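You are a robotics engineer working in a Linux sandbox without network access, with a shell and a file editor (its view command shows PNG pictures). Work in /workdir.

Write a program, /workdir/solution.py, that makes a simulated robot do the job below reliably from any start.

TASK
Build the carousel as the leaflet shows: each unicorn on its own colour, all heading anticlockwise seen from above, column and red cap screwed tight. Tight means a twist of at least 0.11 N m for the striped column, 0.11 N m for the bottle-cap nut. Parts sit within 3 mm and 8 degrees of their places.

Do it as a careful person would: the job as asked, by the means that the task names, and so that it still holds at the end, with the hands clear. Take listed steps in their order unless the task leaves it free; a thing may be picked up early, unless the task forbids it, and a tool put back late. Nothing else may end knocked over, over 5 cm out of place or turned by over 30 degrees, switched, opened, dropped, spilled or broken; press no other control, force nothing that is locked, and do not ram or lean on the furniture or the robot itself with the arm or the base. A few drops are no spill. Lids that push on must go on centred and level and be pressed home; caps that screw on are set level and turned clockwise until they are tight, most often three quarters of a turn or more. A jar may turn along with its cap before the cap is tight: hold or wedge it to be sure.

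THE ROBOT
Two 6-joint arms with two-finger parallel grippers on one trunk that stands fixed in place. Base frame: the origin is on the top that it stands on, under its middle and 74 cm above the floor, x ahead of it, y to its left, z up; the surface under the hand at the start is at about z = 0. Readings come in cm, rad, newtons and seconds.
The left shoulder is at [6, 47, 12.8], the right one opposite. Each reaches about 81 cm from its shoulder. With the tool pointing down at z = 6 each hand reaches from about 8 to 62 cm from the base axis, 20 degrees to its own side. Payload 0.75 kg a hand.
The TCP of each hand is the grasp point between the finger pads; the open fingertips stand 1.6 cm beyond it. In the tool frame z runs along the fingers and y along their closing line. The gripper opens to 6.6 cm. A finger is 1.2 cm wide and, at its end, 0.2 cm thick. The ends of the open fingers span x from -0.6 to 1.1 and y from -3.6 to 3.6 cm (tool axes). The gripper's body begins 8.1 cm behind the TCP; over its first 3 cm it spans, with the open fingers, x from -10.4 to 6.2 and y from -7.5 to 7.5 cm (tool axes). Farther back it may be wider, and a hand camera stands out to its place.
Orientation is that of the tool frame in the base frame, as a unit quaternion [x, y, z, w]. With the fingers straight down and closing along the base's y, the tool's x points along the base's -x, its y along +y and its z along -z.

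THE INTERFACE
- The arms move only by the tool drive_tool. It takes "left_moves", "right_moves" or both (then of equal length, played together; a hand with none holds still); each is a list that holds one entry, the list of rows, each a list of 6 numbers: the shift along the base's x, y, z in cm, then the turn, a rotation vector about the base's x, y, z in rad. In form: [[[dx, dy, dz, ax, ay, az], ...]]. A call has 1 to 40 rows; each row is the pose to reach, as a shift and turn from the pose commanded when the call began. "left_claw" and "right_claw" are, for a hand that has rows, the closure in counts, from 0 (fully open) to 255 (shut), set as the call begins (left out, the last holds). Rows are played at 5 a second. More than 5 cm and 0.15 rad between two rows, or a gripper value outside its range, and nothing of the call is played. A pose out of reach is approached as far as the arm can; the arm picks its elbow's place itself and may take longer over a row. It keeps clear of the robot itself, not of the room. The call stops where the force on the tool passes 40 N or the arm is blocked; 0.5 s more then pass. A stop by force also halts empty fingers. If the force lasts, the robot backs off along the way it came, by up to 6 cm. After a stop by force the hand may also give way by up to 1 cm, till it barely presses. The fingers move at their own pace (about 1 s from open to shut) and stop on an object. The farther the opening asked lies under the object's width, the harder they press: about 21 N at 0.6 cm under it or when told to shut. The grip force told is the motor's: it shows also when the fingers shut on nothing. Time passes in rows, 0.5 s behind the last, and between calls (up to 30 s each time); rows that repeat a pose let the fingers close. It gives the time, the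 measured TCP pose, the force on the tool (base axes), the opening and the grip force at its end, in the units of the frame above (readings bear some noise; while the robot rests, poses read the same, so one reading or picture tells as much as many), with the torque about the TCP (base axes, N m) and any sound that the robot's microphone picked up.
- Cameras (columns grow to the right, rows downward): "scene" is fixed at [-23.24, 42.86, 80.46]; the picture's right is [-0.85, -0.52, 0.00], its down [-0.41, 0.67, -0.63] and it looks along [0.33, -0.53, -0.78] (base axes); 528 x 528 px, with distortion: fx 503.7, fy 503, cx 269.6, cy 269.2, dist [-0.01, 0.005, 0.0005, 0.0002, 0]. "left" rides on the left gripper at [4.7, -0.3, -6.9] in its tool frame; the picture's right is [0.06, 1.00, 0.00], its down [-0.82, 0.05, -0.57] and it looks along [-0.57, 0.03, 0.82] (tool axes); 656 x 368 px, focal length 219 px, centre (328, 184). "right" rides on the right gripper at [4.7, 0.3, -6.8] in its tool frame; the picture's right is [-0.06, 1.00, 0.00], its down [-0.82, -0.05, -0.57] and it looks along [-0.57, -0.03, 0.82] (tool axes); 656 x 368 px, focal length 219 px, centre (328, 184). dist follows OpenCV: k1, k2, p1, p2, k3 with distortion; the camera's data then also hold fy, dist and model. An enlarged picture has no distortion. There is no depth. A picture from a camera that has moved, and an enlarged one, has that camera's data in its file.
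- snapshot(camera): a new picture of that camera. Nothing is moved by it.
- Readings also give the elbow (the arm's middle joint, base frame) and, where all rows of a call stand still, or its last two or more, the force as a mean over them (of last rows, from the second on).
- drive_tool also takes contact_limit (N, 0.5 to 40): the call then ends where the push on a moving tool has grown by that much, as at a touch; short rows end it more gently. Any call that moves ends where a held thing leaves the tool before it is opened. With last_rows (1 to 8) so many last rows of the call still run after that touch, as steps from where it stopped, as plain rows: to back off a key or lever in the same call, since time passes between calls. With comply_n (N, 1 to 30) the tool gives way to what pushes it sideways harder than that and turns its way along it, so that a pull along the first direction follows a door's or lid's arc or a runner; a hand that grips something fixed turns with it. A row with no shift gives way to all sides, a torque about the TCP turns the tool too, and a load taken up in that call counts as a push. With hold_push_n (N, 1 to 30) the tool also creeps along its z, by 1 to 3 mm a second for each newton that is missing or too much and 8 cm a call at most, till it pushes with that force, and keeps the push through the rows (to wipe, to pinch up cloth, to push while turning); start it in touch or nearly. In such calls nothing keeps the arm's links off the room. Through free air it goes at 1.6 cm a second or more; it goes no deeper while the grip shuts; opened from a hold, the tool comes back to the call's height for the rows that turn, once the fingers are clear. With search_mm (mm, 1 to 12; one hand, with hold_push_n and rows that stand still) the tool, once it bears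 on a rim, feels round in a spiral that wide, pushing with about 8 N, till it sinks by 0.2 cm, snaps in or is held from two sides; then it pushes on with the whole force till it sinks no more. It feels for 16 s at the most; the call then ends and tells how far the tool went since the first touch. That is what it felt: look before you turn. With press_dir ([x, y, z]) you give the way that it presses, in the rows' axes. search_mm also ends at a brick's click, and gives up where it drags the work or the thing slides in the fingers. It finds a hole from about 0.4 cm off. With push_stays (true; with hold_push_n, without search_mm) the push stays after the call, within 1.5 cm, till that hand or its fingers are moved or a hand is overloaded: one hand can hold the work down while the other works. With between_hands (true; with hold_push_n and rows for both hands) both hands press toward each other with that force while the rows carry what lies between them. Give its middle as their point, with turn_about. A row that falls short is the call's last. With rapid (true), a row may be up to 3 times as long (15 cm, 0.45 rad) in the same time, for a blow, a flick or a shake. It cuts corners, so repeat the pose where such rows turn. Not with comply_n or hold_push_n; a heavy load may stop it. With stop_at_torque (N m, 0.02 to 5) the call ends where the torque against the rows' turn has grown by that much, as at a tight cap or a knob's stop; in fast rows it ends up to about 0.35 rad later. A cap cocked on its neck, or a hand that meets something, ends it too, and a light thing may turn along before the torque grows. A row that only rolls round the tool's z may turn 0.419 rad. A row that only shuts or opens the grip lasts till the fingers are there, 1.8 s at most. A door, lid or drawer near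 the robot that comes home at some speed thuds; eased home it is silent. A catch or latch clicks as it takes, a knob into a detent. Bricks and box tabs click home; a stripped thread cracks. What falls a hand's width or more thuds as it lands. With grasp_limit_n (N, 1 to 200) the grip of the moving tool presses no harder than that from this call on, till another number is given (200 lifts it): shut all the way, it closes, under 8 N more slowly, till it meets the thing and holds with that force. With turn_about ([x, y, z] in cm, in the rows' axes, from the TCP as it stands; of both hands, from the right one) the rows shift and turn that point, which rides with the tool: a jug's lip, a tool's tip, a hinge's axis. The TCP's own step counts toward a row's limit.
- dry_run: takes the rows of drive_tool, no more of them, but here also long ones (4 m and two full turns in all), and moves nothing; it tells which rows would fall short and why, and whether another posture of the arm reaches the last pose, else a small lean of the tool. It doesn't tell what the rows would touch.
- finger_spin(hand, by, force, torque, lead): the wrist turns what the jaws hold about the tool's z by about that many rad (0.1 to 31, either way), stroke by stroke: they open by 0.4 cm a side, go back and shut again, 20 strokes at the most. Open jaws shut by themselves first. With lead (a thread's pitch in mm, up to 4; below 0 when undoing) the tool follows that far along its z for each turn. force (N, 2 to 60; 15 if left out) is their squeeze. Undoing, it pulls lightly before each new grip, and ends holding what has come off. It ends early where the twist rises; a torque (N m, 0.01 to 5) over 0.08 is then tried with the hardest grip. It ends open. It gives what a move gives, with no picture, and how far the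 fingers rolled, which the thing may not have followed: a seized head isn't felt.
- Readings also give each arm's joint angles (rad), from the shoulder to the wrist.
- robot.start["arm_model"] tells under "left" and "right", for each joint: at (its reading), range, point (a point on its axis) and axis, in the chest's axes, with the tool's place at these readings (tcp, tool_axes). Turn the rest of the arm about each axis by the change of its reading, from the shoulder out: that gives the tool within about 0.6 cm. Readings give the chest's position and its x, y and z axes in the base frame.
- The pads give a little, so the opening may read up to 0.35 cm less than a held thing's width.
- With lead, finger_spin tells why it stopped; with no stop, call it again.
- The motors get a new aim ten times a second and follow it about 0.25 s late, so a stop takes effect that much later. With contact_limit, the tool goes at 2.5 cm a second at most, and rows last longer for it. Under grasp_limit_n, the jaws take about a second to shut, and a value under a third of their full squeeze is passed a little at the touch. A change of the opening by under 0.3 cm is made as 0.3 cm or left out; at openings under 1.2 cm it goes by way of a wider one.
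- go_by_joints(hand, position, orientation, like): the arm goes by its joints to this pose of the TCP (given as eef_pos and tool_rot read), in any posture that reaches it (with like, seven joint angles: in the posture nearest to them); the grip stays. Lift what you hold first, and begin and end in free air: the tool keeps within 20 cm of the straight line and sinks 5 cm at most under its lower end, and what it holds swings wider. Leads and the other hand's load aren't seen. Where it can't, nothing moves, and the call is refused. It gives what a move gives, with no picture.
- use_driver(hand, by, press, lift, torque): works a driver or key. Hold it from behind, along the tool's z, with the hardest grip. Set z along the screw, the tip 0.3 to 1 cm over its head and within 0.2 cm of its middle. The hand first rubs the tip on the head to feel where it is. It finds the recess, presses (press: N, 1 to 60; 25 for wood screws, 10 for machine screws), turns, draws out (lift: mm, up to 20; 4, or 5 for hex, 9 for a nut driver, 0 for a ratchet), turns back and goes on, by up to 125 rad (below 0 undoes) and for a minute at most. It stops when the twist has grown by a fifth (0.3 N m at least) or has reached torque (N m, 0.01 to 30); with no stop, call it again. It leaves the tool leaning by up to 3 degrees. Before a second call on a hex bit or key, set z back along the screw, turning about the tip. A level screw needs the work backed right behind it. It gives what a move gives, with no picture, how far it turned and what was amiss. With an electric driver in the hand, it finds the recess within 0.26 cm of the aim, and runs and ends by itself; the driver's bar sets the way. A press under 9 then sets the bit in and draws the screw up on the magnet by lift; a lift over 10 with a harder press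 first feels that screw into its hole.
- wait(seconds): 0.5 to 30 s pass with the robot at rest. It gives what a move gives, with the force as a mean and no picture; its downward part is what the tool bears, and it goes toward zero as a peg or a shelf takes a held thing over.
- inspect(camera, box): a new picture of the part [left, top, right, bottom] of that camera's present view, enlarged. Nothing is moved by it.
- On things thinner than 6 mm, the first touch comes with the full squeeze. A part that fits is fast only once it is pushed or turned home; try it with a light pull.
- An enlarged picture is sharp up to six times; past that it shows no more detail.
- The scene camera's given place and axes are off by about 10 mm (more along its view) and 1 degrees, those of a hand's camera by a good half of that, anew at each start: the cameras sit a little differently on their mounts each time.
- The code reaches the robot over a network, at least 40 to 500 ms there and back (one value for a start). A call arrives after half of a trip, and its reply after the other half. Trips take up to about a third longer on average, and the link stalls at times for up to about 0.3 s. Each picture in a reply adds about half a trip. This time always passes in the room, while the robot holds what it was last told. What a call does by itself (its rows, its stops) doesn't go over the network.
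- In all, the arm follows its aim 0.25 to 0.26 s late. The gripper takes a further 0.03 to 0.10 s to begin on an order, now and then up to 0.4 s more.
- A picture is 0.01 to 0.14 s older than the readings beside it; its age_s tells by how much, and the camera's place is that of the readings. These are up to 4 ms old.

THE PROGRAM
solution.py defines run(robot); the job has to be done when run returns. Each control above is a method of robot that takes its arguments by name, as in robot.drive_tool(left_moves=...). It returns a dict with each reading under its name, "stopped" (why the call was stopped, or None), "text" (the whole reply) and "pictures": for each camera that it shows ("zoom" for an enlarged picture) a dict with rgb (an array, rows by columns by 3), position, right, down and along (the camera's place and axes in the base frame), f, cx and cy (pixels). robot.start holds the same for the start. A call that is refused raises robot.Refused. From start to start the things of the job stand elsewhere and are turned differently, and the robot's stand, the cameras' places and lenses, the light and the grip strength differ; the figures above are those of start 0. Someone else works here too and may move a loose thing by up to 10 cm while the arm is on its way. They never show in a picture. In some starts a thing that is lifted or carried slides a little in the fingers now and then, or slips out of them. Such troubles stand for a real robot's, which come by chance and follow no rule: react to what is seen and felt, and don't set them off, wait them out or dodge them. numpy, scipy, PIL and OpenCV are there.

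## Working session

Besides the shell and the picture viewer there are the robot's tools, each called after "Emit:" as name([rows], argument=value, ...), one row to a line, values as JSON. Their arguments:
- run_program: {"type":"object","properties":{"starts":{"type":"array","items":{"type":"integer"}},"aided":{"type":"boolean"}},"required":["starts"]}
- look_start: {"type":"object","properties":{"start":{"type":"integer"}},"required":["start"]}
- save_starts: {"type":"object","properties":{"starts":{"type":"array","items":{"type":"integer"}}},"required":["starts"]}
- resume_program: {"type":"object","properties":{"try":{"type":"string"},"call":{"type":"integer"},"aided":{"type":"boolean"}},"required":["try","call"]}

Start 0 reads:
time: 0.0
left_eef_pos: [33.5, 11.62, 25.48]
left_tool_rot: [0.001, 1.0, 0.005, -0.004]
left_wrist_force: [1.4, -0.4, 0.2]
left_wrist_torque: [0.03, -0.02, 0.0]
left_opening: 6.6
left_grasp_force: 0.0
left_joint angles: [0.911, 0.347, 0.0, 1.007, 0.0, 1.801, 0.908]
left_elbow: [15.7, 34.5, 38.99]
right_eef_pos: [32.76, -13.35, 22.13]
right_tool_rot: [-0.001, 1.0, -0.004, -0.003]
right_wrist_force: [-0.4, -0.2, -0.4]
right_wrist_torque: [-0.02, 0.01, -0.03]
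right_opening: 6.6
right_grasp_force: 0.0
right_joint angles: [0.899, 0.253, 0.0, 1.258, 0.002, 1.642, 0.895]
right_elbow: [14.3, -36.61, 40.3]
chest position: [-0.0, -0.03, 12.8]
chest axes: [[1.0, 0.0, 0.0], [0.0, 1.0, 0.0], [0.0, 0.0, 1.0]]
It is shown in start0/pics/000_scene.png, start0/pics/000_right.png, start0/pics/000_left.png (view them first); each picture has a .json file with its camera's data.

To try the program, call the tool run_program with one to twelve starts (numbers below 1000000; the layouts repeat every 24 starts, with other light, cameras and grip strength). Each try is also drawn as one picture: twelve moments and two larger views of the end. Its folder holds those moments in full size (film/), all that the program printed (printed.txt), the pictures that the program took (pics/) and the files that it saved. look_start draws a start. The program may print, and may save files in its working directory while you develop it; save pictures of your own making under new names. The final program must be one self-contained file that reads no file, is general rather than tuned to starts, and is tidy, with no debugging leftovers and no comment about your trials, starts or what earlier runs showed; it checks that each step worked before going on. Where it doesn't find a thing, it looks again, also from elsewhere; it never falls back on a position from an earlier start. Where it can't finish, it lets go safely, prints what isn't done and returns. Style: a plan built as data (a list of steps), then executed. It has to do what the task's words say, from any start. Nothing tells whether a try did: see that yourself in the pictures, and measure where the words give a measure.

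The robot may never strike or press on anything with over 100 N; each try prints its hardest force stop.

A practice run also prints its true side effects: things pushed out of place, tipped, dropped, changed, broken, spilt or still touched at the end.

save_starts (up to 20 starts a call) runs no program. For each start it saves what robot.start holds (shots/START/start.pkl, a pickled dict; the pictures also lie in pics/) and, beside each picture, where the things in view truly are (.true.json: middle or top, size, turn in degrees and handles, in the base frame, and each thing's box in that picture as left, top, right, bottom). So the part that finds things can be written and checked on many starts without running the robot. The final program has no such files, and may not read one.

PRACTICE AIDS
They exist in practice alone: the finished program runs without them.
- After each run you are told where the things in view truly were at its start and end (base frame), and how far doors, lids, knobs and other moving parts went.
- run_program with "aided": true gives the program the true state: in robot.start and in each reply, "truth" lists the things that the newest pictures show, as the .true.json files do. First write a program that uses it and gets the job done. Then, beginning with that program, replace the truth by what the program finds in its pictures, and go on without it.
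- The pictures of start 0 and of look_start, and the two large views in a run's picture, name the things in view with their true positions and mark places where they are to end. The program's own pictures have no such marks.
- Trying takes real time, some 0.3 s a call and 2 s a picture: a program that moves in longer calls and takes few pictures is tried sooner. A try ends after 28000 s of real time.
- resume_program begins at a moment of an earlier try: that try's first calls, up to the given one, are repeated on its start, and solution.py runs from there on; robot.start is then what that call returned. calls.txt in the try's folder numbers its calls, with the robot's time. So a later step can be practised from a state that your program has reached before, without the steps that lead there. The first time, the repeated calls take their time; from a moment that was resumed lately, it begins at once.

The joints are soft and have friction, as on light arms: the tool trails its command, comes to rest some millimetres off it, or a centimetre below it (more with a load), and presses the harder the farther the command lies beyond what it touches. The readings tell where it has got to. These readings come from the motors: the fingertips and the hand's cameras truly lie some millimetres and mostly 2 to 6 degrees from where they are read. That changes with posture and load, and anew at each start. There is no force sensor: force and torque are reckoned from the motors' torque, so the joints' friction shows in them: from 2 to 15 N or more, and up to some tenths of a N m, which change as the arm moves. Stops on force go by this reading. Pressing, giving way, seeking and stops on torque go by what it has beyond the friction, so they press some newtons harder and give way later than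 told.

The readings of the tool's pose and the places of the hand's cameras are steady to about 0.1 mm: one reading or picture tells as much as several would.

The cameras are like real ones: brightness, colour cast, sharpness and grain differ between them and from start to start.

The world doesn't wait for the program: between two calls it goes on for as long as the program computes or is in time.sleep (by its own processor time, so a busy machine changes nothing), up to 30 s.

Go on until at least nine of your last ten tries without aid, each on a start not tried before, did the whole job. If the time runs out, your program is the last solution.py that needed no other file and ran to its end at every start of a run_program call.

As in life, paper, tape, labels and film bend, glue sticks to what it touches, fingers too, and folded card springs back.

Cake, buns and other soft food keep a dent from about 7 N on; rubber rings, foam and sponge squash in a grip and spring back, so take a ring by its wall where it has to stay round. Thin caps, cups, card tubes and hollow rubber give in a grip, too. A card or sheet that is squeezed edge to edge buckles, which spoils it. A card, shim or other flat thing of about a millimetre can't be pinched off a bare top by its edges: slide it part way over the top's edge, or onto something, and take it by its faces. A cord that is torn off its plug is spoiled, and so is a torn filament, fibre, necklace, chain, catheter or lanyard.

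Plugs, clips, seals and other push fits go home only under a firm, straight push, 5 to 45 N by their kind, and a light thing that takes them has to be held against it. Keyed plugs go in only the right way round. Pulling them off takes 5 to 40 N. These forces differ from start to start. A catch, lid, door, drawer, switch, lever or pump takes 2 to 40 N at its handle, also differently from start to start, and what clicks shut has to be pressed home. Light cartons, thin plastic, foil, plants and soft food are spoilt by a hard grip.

```bash
cd /workdir; ls -laR . | head -50; cat start0/pics/*.json; nproc; free -g; python3 -c "import cv2, scipy, numpy; print(cv2.__version__, scipy.__version__, numpy.__version__)"; python3 --version
```

```text
.:
total 16
drwxr-xr-x  4 agent agent 4096 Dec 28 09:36 .
drwxr-xr-x 22 root  root  4096 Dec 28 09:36 ..
drwxr-xr-x  2 agent agent 4096 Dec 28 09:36 pics
drwxr-xr-x  3 agent agent 4096 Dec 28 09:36 start0

./pics:
total 8
drwxr-xr-x 2 agent agent 4096 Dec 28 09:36 .
drwxr-xr-x 4 agent agent 4096 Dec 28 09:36 ..

./start0:
total 12
drwxr-xr-x 3 agent agent 4096 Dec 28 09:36 .
drwxr-xr-x 4 agent agent 4096 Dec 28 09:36 ..
drwxr-xr-x 2 agent agent 4096 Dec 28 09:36 pics

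./start0/pics:
total 1156
drwxr-xr-x 2 agent agent   4096 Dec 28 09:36 .
drwxr-xr-x 3 agent agent   4096 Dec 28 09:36 ..
-rw-r--r-- 1 agent agent    194 Jan  1  1970 000_left.json
-rw-r--r-- 1 agent agent 316133 Jan  1  1970 000_left.png
-rw-r--r-- 1 agent agent    198 Jan  1  1970 000_right.json
-rw-r--r-- 1 agent agent 355365 Jan  1  1970 000_right.png
-rw-r--r-- 1 agent agent    270 Jan  1  1970 000_scene.json
-rw-r--r-- 1 agent agent 487111 Jan  1  1970 000_scene.png
{"position": [28.75, 11.25, 32.23], "right": [-0.059, 0.9982, 0.0107], "down": [0.8196, 0.0423, 0.5714], "along": [0.5699, 0.0426, -0.8206], "f": 218.6, "cx": 328.0, "cy": 184.0, "age_s": 0.047}{"position": [28.15, -12.96, 29.02], "right": [0.0567, 0.9984, -0.0096], "down": [0.8203, -0.0412, 0.5705], "along": [0.5691, -0.0402, -0.8213], "f": 218.6, "cx": 328.0, "cy": 184.0, "age_s": 0.029}{"position": [-23.24, 42.86, 80.46], "right": [-0.8535, -0.5211, 0.0], "down": [-0.4065, 0.6658, -0.6257], "along": [0.326, -0.534, -0.7801], "f": 503.7, "cx": 269.6, "cy": 269.2, "fy": 503.0, "dist": [-0.01, 0.005, 0.0005, 0.0002, 0], "model": "radial", "age_s": 0.038}2
               total        used        free      shared  buff/cache   available
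Mem:               3           0           3           0           0           3
Swap:              0           0           0
4.12.0 1.16.1 2.3.5
Python 3.13.15
```

View /workdir/start0/pics/000_scene.png

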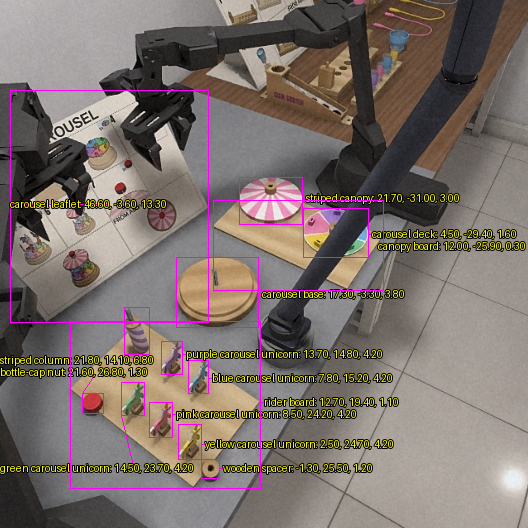

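View /workdir/start0/pics/000_right.png

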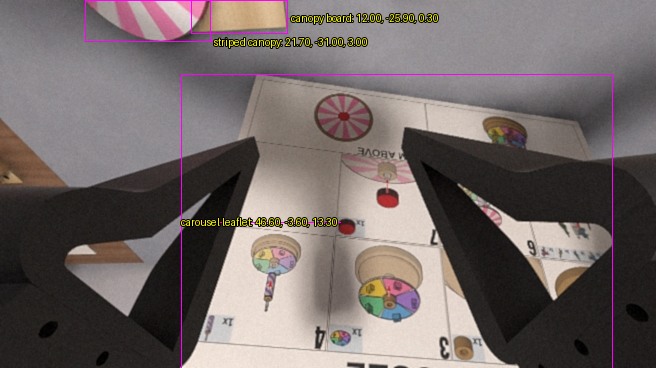

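View /workdir/start0/pics/000_left.png

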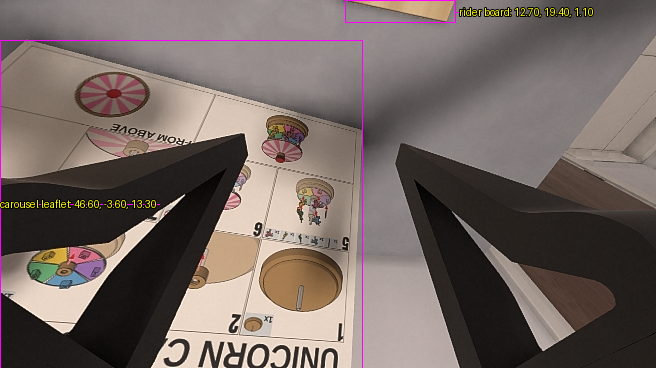

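Emit:
save_starts(starts=[0,1,2,3,4,5,6,7,8,9,10,11])

```text
shots/0: start.pkl, pics/000_scene.true.json, pics/000_right.true.json, pics/000_left.true.json
shots/1: start.pkl, pics/000_scene.true.json, pics/000_right.true.json, pics/000_left.true.json
shots/2: start.pkl, pics/000_scene.true.json, pics/000_right.true.json, pics/000_left.true.json
shots/3: start.pkl, pics/000_scene.true.json, pics/000_right.true.json, pics/000_left.true.json
shots/4: start.pkl, pics/000_scene.true.json, pics/000_right.true.json, pics/000_left.true.json
shots/5: start.pkl, pics/000_scene.true.json, pics/000_right.true.json, pics/000_left.true.json
shots/6: start.pkl, pics/000_scene.true.json, pics/000_right.true.json, pics/000_left.true.json
shots/7: start.pkl, pics/000_scene.true.json, pics/000_right.true.json, pics/000_left.true.json
shots/8: start.pkl, pics/000_scene.true.json, pics/000_right.true.json, pics/000_left.true.json
shots/9: start.pkl, pics/000_scene.true.json, pics/000_right.true.json, pics/000_left.true.json
shots/10: start.pkl, pics/000_scene.true.json, pics/000_right.true.json, pics/000_left.true.json
shots/11: start.pkl, pics/000_scene.true.json, pics/000_right.true.json, pics/000_left.true.json
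```

```bash
cd /workdir; ls -R shots/0; cat shots/0/pics/000_scene.true.json; python3 -c "
import pickle
s=pickle.load(open('shots/0/start.pkl','rb'))
for k,v in s.items():
    if k!='pictures': print(k,':',v)
for k,v in s['pictures'].items():
    print(k,{a:(b if a!='rgb' else b.shape) for a,b in v.items()})
"
```

```text
shots/0:
pics
start.pkl

shots/0/pics:
000_left.json
000_left.png
000_left.true.json
000_right.json
000_right.png
000_right.true.json
000_scene.json
000_scene.png
000_scene.true.json
{"time_s": 0.0, "things": [{"name": "carousel base", "centre": [17.3, -3.3, 3.8], "size": [16.0, 16.0, 7.6], "yaw": 42.0, "tilt": 0, "foot_top_z": [0.0, 7.6], "box": [176, 257, 258, 327]}, {"name": "wooden spacer", "centre": [-1.3, 25.5, 1.2], "size": [2.6, 2.6, 1.4], "yaw": 87.0, "tilt": 24, "foot_top_z": [0.0, 2.3], "box": [201, 459, 219, 478]}, {"name": "carousel deck", "centre": [4.5, -29.4, 1.6], "size": [13.8, 13.9, 2.0], "yaw": 94.0, "tilt": 0, "foot_top_z": [0.6, 2.6], "box": [303, 208, 368, 257]}, {"name": "pink carousel unicorn", "centre": [8.5, 24.2, 4.2], "size": [4.8, 0.4, 7.1], "yaw": -95.0, "tilt": 1, "foot_top_z": [0.6, 7.7], "box": [149, 402, 172, 437]}, {"name": "yellow carousel unicorn", "centre": [2.5, 24.7, 4.2], "size": [4.8, 0.4, 7.1], "yaw": -95.0, "tilt": 1, "foot_top_z": [0.6, 7.7], "box": [178, 424, 201, 459]}, {"name": "green carousel unicorn", "centre": [14.5, 23.7, 4.2], "size": [4.8, 0.4, 7.1], "yaw": -95.0, "tilt": 1, "foot_top_z": [0.6, 7.7], "box": [121, 382, 144, 415]}, {"name": "blue carousel unicorn", "centre": [7.8, 15.2, 4.2], "size": [4.8, 0.4, 7.1], "yaw": -95.0, "tilt": 1, "foot_top_z": [0.6, 7.7], "box": [188, 360, 208, 393]}, {"name": "purple carousel unicorn", "centre": [13.7, 14.8, 4.2], "size": [4.8, 0.4, 7.1], "yaw": -95.0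, "tilt": 1, "foot_top_z": [0.6, 7.7], "box": [161, 341, 182, 374]}, {"name": "striped canopy", "centre": [21.7, -31.0, 3.0], "size": [14.4, 14.4, 4.8], "yaw": -88.0, "tilt": 0, "foot_top_z": [0.6, 5.4], "box": [239, 177, 302, 224]}, {"name": "striped column", "centre": [21.8, 14.1, 6.8], "size": [2.5, 2.5, 12.4], "yaw": 85.0, "tilt": 0, "foot_top_z": [0.6, 13.0], "box": [124, 307, 149, 354]}, {"name": "bottle-cap nut", "centre": [21.6, 26.8, 1.3], "size": [3.0, 3.0, 1.4], "yaw": 143.0, "tilt": 0, "foot_top_z": [0.6, 2.1], "box": [82, 393, 103, 413]}, {"name": "carousel leaflet", "centre": [46.6, -3.6, 13.3], "size": [42.0, 19.3, 26.5], "yaw": -101.0, "tilt": 0, "foot_top_z": [0.0, 26.5], "box": [10, 90, 208, 322]}, {"name": "canopy board", "centre": [12.0, -25.9, 0.3], "size": [17.0, 33.0, 0.6], "yaw": -91.0, "tilt": 0, "foot_top_z": [0.0, 0.6], "box": [213, 200, 383, 290]}, {"name": "rider board", "centre": [12.7, 19.4, 1.1], "size": [17.0, 28.0, 2.1], "yaw": -95.0, "tilt": 0, "foot_top_z": [0.0, 2.1], "box": [70, 321, 260, 488]}]}stopped : None
text : time: 0.0
left_eef_pos: [33.5, 11.62, 25.48]
left_tool_rot: [0.001, 1.0, 0.005, -0.004]
left_wrist_force: [1.4, -0.4, 0.2]
left_wrist_torque: [0.03, -0.02, 0.0]
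left_opening: 6.6
left_grasp_force: 0.0
left_joint angles: [0.911, 0.347, 0.0, 1.007, 0.0, 1.801, 0.908]
left_elbow: [15.7, 34.5, 38.99]
right_eef_pos: [32.76, -13.35, 22.13]
right_tool_rot: [-0.001, 1.0, -0.004, -0.003]
right_wrist_force: [-0.4, -0.2, -0.4]
right_wrist_torque: [-0.02, 0.01, -0.03]
right_opening: 6.6
right_grasp_force: 0.0
right_joint angles: [0.899, 0.253, 0.0, 1.258, 0.002, 1.642, 0.895]
right_elbow: [14.3, -36.61, 40.3]
chest position: [-0.0, -0.03, 12.8]
chest axes: [[1.0, 0.0, 0.0], [0.0, 1.0, 0.0], [0.0, 0.0, 1.0]]
time : 0.0
left_eef_pos : [33.5, 11.62, 25.48]
left_tool_rot : [0.001, 1.0, 0.005, -0.004]
left_wrist_force : [1.4, -0.4, 0.2]
left_wrist_torque : [0.03, -0.02, 0.0]
left_opening : 6.6
left_grasp_force : 0.0
left_joint angles : [0.911, 0.347, 0.0, 1.007, 0.0, 1.801, 0.908]
left_elbow : [15.7, 34.5, 38.99]
right_eef_pos : [32.76, -13.35, 22.13]
right_tool_rot : [-0.001, 1.0, -0.004, -0.003]
right_wrist_force : [-0.4, -0.2, -0.4]
right_wrist_torque : [-0.02, 0.01, -0.03]
right_opening : 6.6
right_grasp_force : 0.0
right_joint angles : [0.899, 0.253, 0.0, 1.258, 0.002, 1.642, 0.895]
right_elbow : [14.3, -36.61, 40.3]
chest position : [-0.0, -0.03, 12.8]
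chest axes : [[1.0, 0.0, 0.0], [0.0, 1.0, 0.0], [0.0, 0.0, 1.0]]
arm_model : {'left': {'at': [0.91054, 0.34645, 0.0, 1.00705, -0.00017, 1.80101, 0.90809], 'range': [[-3.05433, 3.05433], [-1.81514, 1.22173], [0.0, 0.0], [0.03491, 3.10669], [-3.05433, 3.05433], [-1.8326, 2.19911], [-3.05433, 3.05433]], 'point': [[6.0, 47.0, -4.8], [6.0, 47.0, 0.0], [6.0, 47.0, 0.0], [15.68, 34.53, 26.2], [27.66, 19.1, 30.51], [33.65, 11.39, 32.66], [33.57, 11.5, 22.19]], 'axis': [[0.0, 0.0, -1.0], [0.7898, 0.6133, 0.0], [0.0, 0.0, 0.0], [0.7898, 0.6133, 0.0], [-0.5989, 0.7713, -0.2155], [0.7898, 0.6134, 0.0002], [0.0078, -0.0104, 0.9999]], 'slides': [False, False, False, False, False, False, False], 'tcp': [33.5, 11.6, 12.69], 'tool_axes': [[-1.0, 0.0016, 0.007], [0.0017, 0.9999, 0.0104], [-0.007, 0.0104, -0.9999]]}, 'right': {'at': [0.89867, 0.25377, 0.0, 1.25838, 0.00105, 1.64201, 0.89588], 'range': [[-3.05433, 3.05433], [-1.81514, 1.22173], [0.0, 0.0], [0.03491, 3.10669], [-3.05433, 3.05433], [-1.8326, 2.19911], [-3.05433, 3.05433]], 'point': [[6.0, -47.0, -4.8], [6.0, -47.0, 0.0], [6.0, -47.0, 0.0], [14.28, -36.59, 27.55], [26.71, -20.97, 28.72], [32.93, -13.16, 29.31], [32.84, -13.26, 18.83]], 'axis': [[0.0, 0.0, 1.0], [-0.7825, 0.6226, 0.0], [0.0, 0.0, 0.0], [-0.7825, 0.6226, 0.0], [0.6216, 0.7812, 0.0586], [-0.7825, 0.6226, 0.001], [-0.0086, -0.0091, -0.9999]], 'slides': [False, False, False, False, False, False, False], 'tcp': [32.76, -13.34, 9.33], 'tool_axes': [[-1.0, -0.0021, 0.0078], [-0.0022, 1.0, -0.0091], [-0.0078, -0.0091, -0.9999]]}}
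scene {'position': array([-23.24,  42.86,  80.46]), 'right': array([-0.8535, -0.5211,  0.    ]), 'down': array([-0.4065,  0.6658, -0.6257]), 'along': array([ 0.326 , -0.534 , -0.7801]), 'f': 503.7, 'cx': 269.6, 'cy': 269.2, 'fy': 503.0, 'dist': array([-0.01  ,  0.005 ,  0.0005,  0.0002,  0.    ]), 'model': 'radial', 'age_s': 0.038, 'rgb': (528, 528, 3)}
right {'position': array([ 28.15, -12.96,  29.02]), 'right': array([ 0.0567,  0.9984, -0.0096]), 'down': array([ 0.8203, -0.0412,  0.5705]), 'along': array([ 0.5691, -0.0402, -0.8213]), 'f': 218.6, 'cx': 328.0, 'cy': 184.0, 'age_s': 0.029, 'rgb': (368, 656, 3)}
left {'position': array([28.75, 11.25, 32.23]), 'right': array([-0.059 ,  0.9982,  0.0107]), 'down': array([0.8196, 0.0423, 0.5714]), 'along': array([ 0.5699,  0.0426, -0.8206]), 'f': 218.6, 'cx': 328.0, 'cy': 184.0, 'age_s': 0.047, 'rgb': (368, 656, 3)}
```

Emit:
save_starts(starts=[12,13,14,15,16,17,18,19,20,21,22,23])

```text
shots/12: start.pkl, pics/000_scene.true.json, pics/000_right.true.json, pics/000_left.true.json
shots/13: start.pkl, pics/000_scene.true.json, pics/000_right.true.json, pics/000_left.true.json
shots/14: start.pkl, pics/000_scene.true.json, pics/000_right.true.json, pics/000_left.true.json
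shots/15: start.pkl, pics/000_scene.true.json, pics/000_right.true.json, pics/000_left.true.json
shots/16: start.pkl, pics/000_scene.true.json, pics/000_right.true.json, pics/000_left.true.json
shots/17: start.pkl, pics/000_scene.true.json, pics/000_right.true.json, pics/000_left.true.json
shots/18: start.pkl, pics/000_scene.true.json, pics/000_right.true.json, pics/000_left.true.json
shots/19: start.pkl, pics/000_scene.true.json, pics/000_right.true.json, pics/000_left.true.json
shots/20: start.pkl, pics/000_scene.true.json, pics/000_right.true.json, pics/000_left.true.json
shots/21: start.pkl, pics/000_scene.true.json, pics/000_right.true.json, pics/000_left.true.json
shots/22: start.pkl, pics/000_scene.true.json, pics/000_right.true.json, pics/000_left.true.json
shots/23: start.pkl, pics/000_scene.true.json, pics/000_right.true.json, pics/000_left.true.json
```

```bash
cd /workdir; mkdir -p w; python3 -c "
from PIL import Image, ImageDraw
for g in range(4):
    im=Image.new('RGB',(528*3,528*2))
    for i in range(6):
        s=g*6+i
        a=Image.open(f'shots/{s}/pics/000_scene.png').convert('RGB')
        ImageDraw.Draw(a).text((5,5),str(s),fill=(255,0,0))
        im.paste(a,(528*(i%3),528*(i//3)))
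    im.save(f'w/m{g}.png')
import json
for s in range(24):
    t=json.load(open(f'shots/{s}/pics/000_scene.true.json'))['things']
    c=json.load(open(f'shots/{s}/pics/000_scene.json'))
    print(s,c['position'],c['f'])
    print('   ','; '.join(f\"{x['name'].replace('carousel ','').replace('striped ','').replace(' unicorn','')} {x['centre']} {x['yaw']:.0f}\"+(f\" T{x['tilt']}\" if x['tilt']>1 else '') for x in t))
"
```

```text
0 [-23.24, 42.86, 80.46] 503.7
    base [17.3, -3.3, 3.8] 42; wooden spacer [-1.3, 25.5, 1.2] 87 T24; deck [4.5, -29.4, 1.6] 94; pink [8.5, 24.2, 4.2] -95; yellow [2.5, 24.7, 4.2] -95; green [14.5, 23.7, 4.2] -95; blue [7.8, 15.2, 4.2] -95; purple [13.7, 14.8, 4.2] -95; canopy [21.7, -31.0, 3.0] -88; column [21.8, 14.1, 6.8] 85; bottle-cap nut [21.6, 26.8, 1.3] 143; leaflet [46.6, -3.6, 13.3] -101; canopy board [12.0, -25.9, 0.3] -91; rider board [12.7, 19.4, 1.1] -95
1 [-7.15, -35.62, 109.17] 614.4
    base [16.7, 3.3, 3.8] -73; wooden spacer [-2.0, 27.8, 1.3] -107; deck [2.0, -22.7, 1.6] -170; pink [7.2, 28.4, 4.2] -92 T2; yellow [1.2, 28.6, 4.2] -92 T2; green [13.2, 28.3, 4.2] -92 T2; blue [6.9, 19.4, 4.2] -92 T2; purple [12.9, 19.3, 4.2] -92 T2; canopy [22.5, -19.4, 3.0] 90; column [21.0, 19.0, 6.8] 88; bottle-cap nut [19.6, 38.1, 0.7] 113; coin chute [33.0, -64.5, 4.6] 180; rider board [11.6, 23.8, 1.1] -92; leaflet [44.9, 3.5, 13.3] -81; canopy board [13.7, -19.4, 0.3] -90; sorter base [31.5, -86.0, 5.1] -90
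2 [-15.57, -3.44, 106.86] 580.1
    base [19.3, 0.0, 3.8] -85; wooden spacer [-1.8, 22.2, 1.1] -110 T18; deck [3.9, -25.3, 1.6] -70; pink [8.5, 25.7, 4.2] -90 T2; yellow [2.5, 25.7, 4.2] -90 T2; green [14.5, 25.6, 4.2] -90 T2; blue [8.5, 16.7, 4.2] -90 T2; purple [14.5, 16.6, 4.2] -90 T2; canopy [22.8, -35.4, 2.9] 1 T4; column [22.6, 16.6, 6.8] 90; bottle-cap nut [8.3, 33.7, 0.7] 132; leaflet [43.2, 4.4, 13.3] -96; rider board [13.1, 21.2, 1.1] -90; canopy board [12.7, -25.3, 0.3] -90
3 [-11.93, 22.77, 102.1] 458.4
    base [15.6, -1.5, 3.8] 178; wooden spacer [2.9, 18.3, 1.3] -169; deck [5.3, -20.1, 1.6] 93; pink [7.9, 24.0, 4.2] -90 T2; yellow [1.9, 24.0, 4.2] -90 T2; green [13.9, 24.0, 4.2] -90 T2; blue [7.9, 15.0, 4.2] -90 T2; purple [13.9, 15.0, 4.2] -90 T2; canopy [22.0, -18.9, 3.0] 92; column [22.0, 15.0, 6.8] 90; bottle-cap nut [23.6, 33.0, 0.7] -133; leaflet [46.7, -2.4, 13.3] -102; canopy board [13.7, -23.9, 0.3] -86; rider board [12.5, 19.5, 1.1] -90
4 [-7.57, -4.93, 103.5] 535.2
    base [20.1, -2.1, 3.8] -14; wooden spacer [-1.2, 17.8, 1.3] 104; deck [5.7, -22.0, 1.6] 7; pink [7.4, 24.4, 4.2] -94 T2; yellow [1.4, 24.8, 4.2] -94 T2; green [13.4, 24.0, 4.2] -94 T2; blue [6.9, 15.4, 4.2] -94 T2; purple [12.8, 15.0, 4.2] -94 T2; canopy [23.5, -25.8, 3.0] 90; column [20.9, 14.5, 6.8] 86; bottle-cap nut [10.6, 32.6, 0.7] 14; leaflet [44.1, -7.5, 13.3] -87; rider board [11.7, 19.6, 1.1] -94; canopy board [14.7, -25.8, 0.3] -90
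5 [-25.19, 1.38, 133.12] 706.1
    base [20.3, -2.3, 3.8] -42; wooden spacer [17.1, 22.8, 1.3] -81; deck [4.9, -23.8, 1.6] 95; pink [7.9, 24.0, 4.2] -90 T2; yellow [1.9, 24.0, 4.2] -90 T2; green [13.9, 24.0, 4.2] -90 T2; blue [7.9, 15.0, 4.2] -90 T2; purple [13.9, 15.0, 4.2] -90 T2; canopy [22.2, -27.0, 3.0] 89; column [22.0, 15.0, 6.8] 90; bottle-cap nut [19.3, 27.7, 1.3] 121; leaflet [45.5, -6.5, 13.3] -96; rider board [12.5, 19.5, 1.1] -90; canopy board [13.4, -26.9, 0.3] -91
6 [-7.7, -21.13, 99.9] 453.1
    base [19.0, -2.5, 3.8] 27; wooden spacer [19.0, 20.7, 1.3] 77; deck [3.1, -27.2, 1.6] -63; pink [8.0, 25.4, 4.2] -91 T2; yellow [2.0, 25.5, 4.2] -91 T2; green [14.0, 25.4, 4.2] -91 T2; blue [7.9, 16.4, 4.2] -91 T2; purple [13.9, 16.4, 4.2] -91 T2; canopy [20.5, -24.9, 3.0] 97; column [22.0, 16.3, 6.8] 89; bottle-cap nut [16.6, 33.9, 0.7] 158; leaflet [43.9, -3.3, 13.3] -94; rider board [12.6, 20.9, 1.1] -91; canopy board [11.8, -26.0, 0.3] -83
7 [-42.89, 39.62, 82.73] 421.7
    base [17.4, 0.5, 3.8] -73; wooden spacer [-0.6, 30.2, 1.2] -173 T24; deck [2.6, -29.7, 1.5] 34 T4; pink [9.3, 28.1, 4.2] -88; yellow [3.4, 27.9, 4.2] -88; green [15.3, 28.4, 4.2] -88; blue [9.7, 19.1, 4.2] -88; purple [15.7, 19.4, 4.2] -88; canopy [22.3, -20.5, 3.0] 90; column [23.8, 19.7, 6.8] 92; bottle-cap nut [22.1, 38.7, 0.7] 76; leaflet [45.3, 3.4, 13.3] -78; canopy board [13.5, -20.5, 0.3] -90; rider board [14.1, 23.8, 1.1] -88
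8 [-25.05, 5.88, 142.36] 706.1
    base [17.2, -5.9, 3.8] -168; wooden spacer [0.3, 12.9, 1.3] 92; deck [0.8, -29.8, 1.6] 51; pink [9.3, 23.7, 4.2] -89 T2; yellow [3.3, 23.6, 4.2] -89 T2; green [15.3, 23.8, 4.2] -89 T2; blue [9.5, 14.7, 4.2] -89 T2; purple [15.5, 14.8, 4.2] -89 T2; canopy [25.3, -35.1, 2.8] -23 T3; column [23.5, 14.9, 6.8] 91; bottle-cap nut [23.6, 28.2, 1.3] 48 T24; leaflet [43.1, 2.2, 13.3] -87; rider board [14.0, 19.3, 1.1] -89; canopy board [13.5, -25.5, 0.3] -90
9 [-36.32, 15.87, 128.91] 706.1
    base [19.6, -3.3, 3.8] 141; wooden spacer [0.8, 18.1, 1.3] 0; deck [1.9, -27.8, 1.6] -17; pink [9.5, 23.5, 4.2] -91 T2; yellow [3.5, 23.6, 4.2] -91 T2; green [15.5, 23.4, 4.2] -91 T2; blue [9.3, 14.5, 4.2] -91 T2; purple [15.3, 14.4, 4.2] -91 T2; canopy [21.5, -29.4, 3.0] 83; column [23.4, 14.2, 6.8] 89; bottle-cap nut [16.4, 29.4, 0.7] 91; leaflet [46.5, 2.8, 13.3] -103; rider board [14.0, 18.9, 1.1] -91; canopy board [12.7, -28.4, 0.3] -97
10 [-10.35, 26.58, 100.28] 518.1
    base [21.3, -2.6, 3.8] -180; wooden spacer [20.7, 15.2, 1.1] -144 T18; deck [2.7, -30.0, 1.5] -84 T4; pink [7.9, 29.0, 4.2] -90; yellow [1.9, 29.0, 4.2] -90; green [13.9, 29.0, 4.2] -90; blue [7.9, 20.0, 4.2] -90; purple [13.9, 20.0, 4.2] -90; canopy [22.3, -20.5, 3.0] 90; column [22.0, 20.0, 6.8] 90; bottle-cap nut [19.6, 37.0, 0.7] 4; leaflet [43.6, 12.8, 13.3] -89; rider board [12.5, 24.5, 1.1] -90; canopy board [13.5, -20.5, 0.3] -90
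11 [-7.9, -26.27, 100.76] 466.8
    base [18.6, -2.9, 3.8] -25; wooden spacer [3.7, 16.3, 1.3] 130; deck [3.0, -24.3, 1.6] -92; pink [7.9, 24.0, 4.2] -90 T2; yellow [1.9, 24.0, 4.2] -90 T2; green [13.9, 24.0, 4.2] -90 T2; blue [7.9, 15.0, 4.2] -90 T2; purple [13.9, 15.0, 4.2] -90 T2; canopy [22.5, -28.5, 3.0] 85; column [22.0, 15.0, 6.8] 90; bottle-cap nut [15.0, 31.8, 0.7] -66; leaflet [44.7, 8.2, 13.3] -81; rider board [12.5, 19.5, 1.1] -90; canopy board [13.8, -27.7, 0.3] -95
12 [-8.24, -4.03, 101.74] 590.5
    base [20.0, -0.4, 3.8] -85; wooden spacer [2.5, 18.7, 1.3] -38; deck [6.0, -28.9, 1.6] -3; pink [9.7, 25.8, 4.2] -86 T2; yellow [3.8, 25.4, 4.2] -86 T2; green [15.7, 26.2, 4.2] -86 T2; blue [10.3, 16.8, 4.2] -86 T2; purple [16.3, 17.2, 4.2] -86 T2; canopy [22.3, -21.5, 3.0] 89; column [24.4, 17.7, 6.8] 94; bottle-cap nut [19.9, 27.6, 1.3] 0; leaflet [42.6, -3.1, 13.3] -90; rider board [14.6, 21.6, 1.1] -86; canopy board [13.5, -21.4, 0.3] -91
13 [-7.44, -3.9, 104.77] 558.6
    base [17.5, -1.0, 3.8] -107; wooden spacer [-1.3, 27.8, 1.1] 147 T20; deck [0.9, -29.6, 1.6] -78; pink [8.7, 24.5, 4.2] -92; yellow [2.7, 24.7, 4.2] -92; green [14.7, 24.3, 4.2] -92; blue [8.4, 15.5, 4.2] -92; purple [14.4, 15.3, 4.2] -92; canopy [23.2, -27.5, 3.0] -171; column [22.5, 15.0, 6.8] 88; bottle-cap nut [20.8, 26.9, 1.3] -113; leaflet [43.4, 4.0, 13.3] -91; rider board [13.1, 19.8, 1.1] -92; canopy board [12.5, -23.4, 0.3] -85
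14 [-20.36, -27.63, 104.53] 543.5
    base [19.8, -4.8, 3.8] 116; wooden spacer [21.6, 9.9, 1.0] 61 T16; deck [2.0, -29.0, 1.6] 25; pink [7.9, 24.0, 4.2] -90 T2; yellow [1.9, 24.0, 4.2] -90 T2; green [13.9, 24.0, 4.2] -90 T2; blue [7.9, 15.0, 4.2] -90 T2; purple [13.9, 15.0, 4.2] -90 T2; canopy [26.4, -33.3, 2.8] 174 T3; column [22.0, 15.0, 6.8] 90; bottle-cap nut [13.8, 33.3, 0.7] -87; leaflet [42.8, 0.8, 13.3] -89; canopy board [13.5, -25.5, 0.3] -90; rider board [12.5, 19.5, 1.1] -90
15 [-32.07, 7.03, 144.83] 570.9
    base [16.0, 4.0, 3.8] 81; wooden spacer [0.6, 18.6, 1.3] -73; deck [4.3, -27.8, 1.6] 158; pink [5.7, 30.4, 4.2] -90 T2; yellow [-0.3, 30.5, 4.2] -90 T2; green [11.7, 30.4, 4.2] -90 T2; blue [5.6, 21.4, 4.2] -90 T2; purple [11.6, 21.4, 4.2] -90 T2; canopy [22.5, -18.6, 3.0] -84; column [19.7, 21.3, 6.8] 90; bottle-cap nut [21.0, 39.0, 0.7] 10; coin chute [33.0, -64.5, 4.6] 180; canopy board [14.1, -22.9, 0.3] -90; sorter base [31.5, -86.0, 5.1] -90; rider board [10.3, 25.9, 1.1] -90; leaflet [45.6, 12.3, 13.3] -101
16 [-13.89, -19.61, 100.52] 486.5
    base [16.2, -2.3, 3.8] 173; wooden spacer [-1.7, 16.7, 1.3] 173; deck [3.0, -26.3, 1.6] 96; pink [7.7, 25.4, 4.2] -96 T2; yellow [1.8, 26.0, 4.2] -96 T2; green [13.7, 24.8, 4.2] -96 T2; blue [6.8, 16.5, 4.2] -96 T2; purple [12.8, 15.9, 4.2] -96 T2; canopy [21.7, -26.1, 3.0] -165; column [20.9, 15.1, 6.8] 84; bottle-cap nut [18.5, 26.6, 1.3] 70; leaflet [44.7, -14.7, 13.3] -89; rider board [11.9, 20.5, 1.1] -96; canopy board [12.8, -23.1, 0.3] -89
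17 [-16.25, 43.61, 89.39] 540.4
    base [19.4, -2.9, 3.8] -129; wooden spacer [17.7, 17.5, 1.3] 52; deck [6.3, -29.3, 1.6] -142; pink [8.1, 23.7, 4.2] -89 T2; yellow [2.1, 23.6, 4.2] -89 T2; green [14.1, 23.7, 4.2] -89 T2; blue [8.2, 14.7, 4.2] -89 T2; purple [14.2, 14.7, 4.2] -89 T2; canopy [25.0, -33.8, 2.9] -89 T4; column [22.2, 14.8, 6.8] 91; bottle-cap nut [18.2, 31.1, 0.7] 3; leaflet [46.3, -4.6, 13.3] -92; rider board [12.7, 19.2, 1.1] -89; canopy board [14.4, -24.9, 0.3] -92
18 [-22.38, 45.6, 84.04] 424.3
    base [17.9, -0.4, 3.8] 178; wooden spacer [3.2, 12.2, 1.3] -170; deck [3.0, -19.5, 1.6] -167; pink [6.8, 23.3, 4.2] -91 T2; yellow [0.9, 23.5, 4.2] -91 T2; green [12.8, 23.2, 4.2] -91 T2; blue [6.6, 14.3, 4.2] -91 T2; purple [12.6, 14.2, 4.2] -91 T2; canopy [21.1, -25.0, 3.0] 91; column [20.7, 14.0, 6.8] 89; bottle-cap nut [14.2, 32.5, 0.7] 153; leaflet [46.8, 2.5, 13.3] -75; canopy board [12.3, -25.2, 0.3] -89; rider board [11.3, 18.7, 1.1] -91
19 [-15.79, 24.35, 101.21] 474.3
    base [16.6, -2.6, 3.8] -7; wooden spacer [2.5, 18.1, 1.3] -129; deck [1.5, -28.6, 1.6] -144; pink [9.8, 24.4, 4.2] -91 T2; yellow [3.8, 24.4, 4.2] -91 T2; green [15.8, 24.3, 4.2] -91 T2; blue [9.7, 15.4, 4.2] -91 T2; purple [15.7, 15.3, 4.2] -91 T2; canopy [23.9, -33.4, 2.9] -92 T4; column [23.8, 15.2, 6.8] 89; bottle-cap nut [14.3, 32.0, 0.7] 81; leaflet [45.7, 3.5, 13.3] -86; rider board [14.3, 19.8, 1.1] -91; canopy board [13.2, -26.7, 0.3] -90
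20 [-14.39, 0.82, 102.75] 617.8
    base [18.0, -1.6, 3.8] 169; wooden spacer [23.5, 16.0, 1.3] -106; deck [0.5, -24.1, 1.6] -176; pink [6.9, 27.1, 4.2] -101 T2; yellow [1.0, 28.2, 4.2] -101 T2; green [12.8, 26.0, 4.2] -101 T2; blue [5.3, 18.3, 4.2] -101 T2; purple [11.2, 17.2, 4.2] -101 T2; canopy [19.0, -30.5, 3.0] 112; column [19.1, 15.7, 6.8] 79; bottle-cap nut [19.0, 27.4, 1.3] 63; leaflet [46.0, -3.3, 13.3] -100; rider board [10.6, 21.9, 1.1] -101; canopy board [12.1, -24.2, 0.3] -84
21 [-12.31, 10.03, 105.81] 542.3
    base [16.5, -3.1, 3.8] -113; wooden spacer [2.5, 20.0, 1.3] 81; deck [2.4, -27.2, 1.6] -158; pink [9.8, 27.9, 4.2] -99 T2; yellow [3.8, 28.9, 4.2] -99 T2; green [15.7, 27.0, 4.2] -99 T2; blue [8.4, 19.0, 4.2] -99 T2; purple [14.3, 18.1, 4.2] -99 T2; canopy [23.5, -34.3, 2.8] -98 T4; column [22.3, 16.9, 6.8] 81; bottle-cap nut [22.1, 28.0, 1.3] 106; leaflet [43.3, -10.8, 13.3] -90; rider board [13.6, 22.8, 1.1] -99; canopy board [12.1, -25.6, 0.3] -96
22 [-19.25, 2.08, 96.6] 555.0
    base [19.5, -3.7, 3.8] -116; wooden spacer [21.5, 23.0, 1.3] 87; deck [2.9, -26.4, 1.6] -67; pink [9.7, 26.3, 4.2] -85 T2; yellow [3.7, 25.8, 4.2] -85 T2; green [15.7, 26.8, 4.2] -85 T2; blue [10.4, 17.3, 4.2] -85 T2; purple [16.4, 17.8, 4.2] -85 T2; canopy [20.4, -25.5, 3.0] 93; column [24.4, 18.5, 6.8] 95; bottle-cap nut [19.1, 27.8, 1.3] 91; leaflet [44.9, -10.5, 13.3] -97; rider board [14.6, 22.2, 1.1] -85; canopy board [11.6, -26.0, 0.3] -87
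23 [38.72, 29.91, 100.32] 504.5
    base [16.5, 0.6, 3.8] 100; wooden spacer [29.3, -16.3, 1.3] -145; deck [29.4, 25.8, 1.6] 4; pink [20.3, -24.4, 4.2] 89 T2; yellow [26.3, -24.5, 4.2] 89 T2; green [14.3, -24.3, 4.2] 89 T2; blue [20.5, -15.4, 4.2] 89 T2; purple [14.5, -15.3, 4.2] 89 T2; canopy [7.0, 27.1, 3.0] -86; column [6.4, -15.1, 6.8] -91; bottle-cap nut [20.0, -33.6, 0.7] 83; rider board [15.8, -19.8, 1.1] 89; canopy board [15.7, 27.6, 0.3] 94
```

View /workdir/w/m0.png

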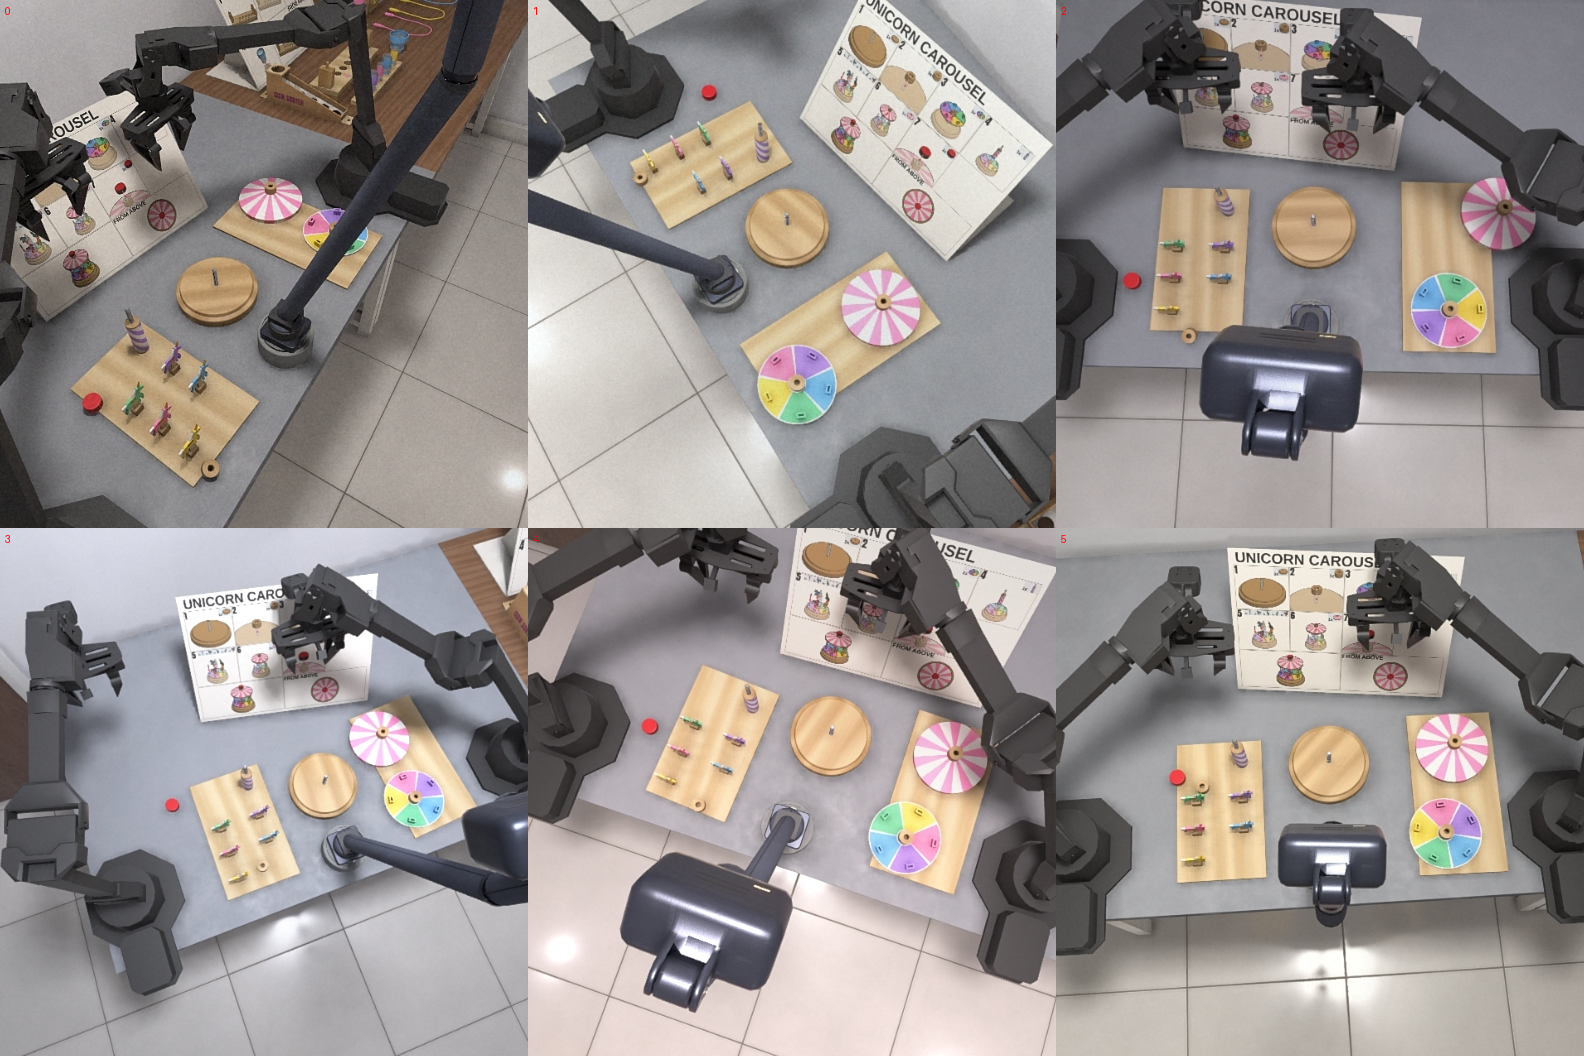

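View /workdir/w/m3.png

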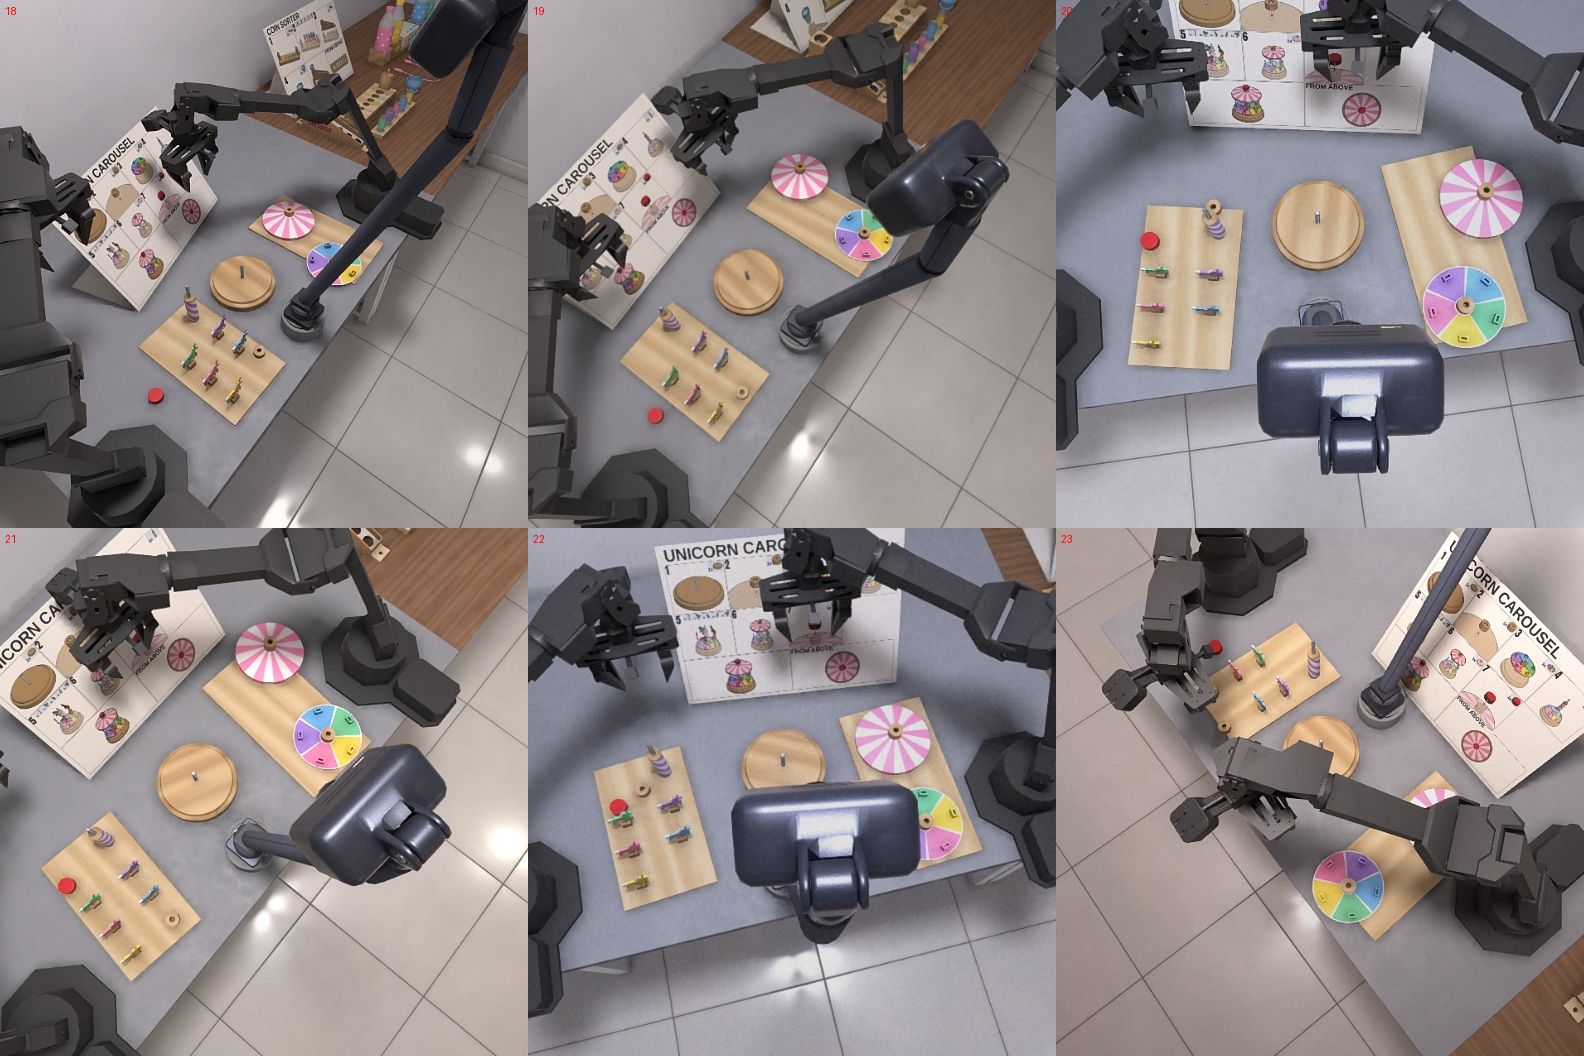

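Emit:
look_start(start=23)

```text
time: 0.0
left_eef_pos: [34.35, 8.91, 25.78]
left_tool_rot: [0.0, 1.0, 0.005, -0.004]
left_wrist_force: [-0.8, 0.9, -0.4]
left_wrist_torque: [0.05, -0.01, -0.01]
left_opening: 6.6
left_grasp_force: 0.1
left_joint angles: [0.93, 0.48, 0.0, 0.782, 0.0, 1.892, 0.93]
left_elbow: [17.41, 31.61, 36.7]
right_eef_pos: [31.75, -15.63, 22.08]
right_tool_rot: [-0.001, 1.0, -0.004, -0.004]
right_wrist_force: [0.8, -0.3, 0.5]
right_wrist_torque: [-0.02, -0.02, -0.01]
right_opening: 6.6
right_grasp_force: 0.0
right_joint angles: [0.883, 0.166, 0.0, 1.384, 0.003, 1.604, 0.88]
right_elbow: [12.91, -38.62, 41.4]
chest position: [0.02, 0.0, 12.8]
chest axes: [[1.0, 0.0, 0.0], [0.0, 1.0, 0.0], [0.0, 0.0, 1.0]]
pictures: runs/003_start23/pics/000_scene.png, runs/003_start23/pics/000_right.png, runs/003_start23/pics/000_left.png
```

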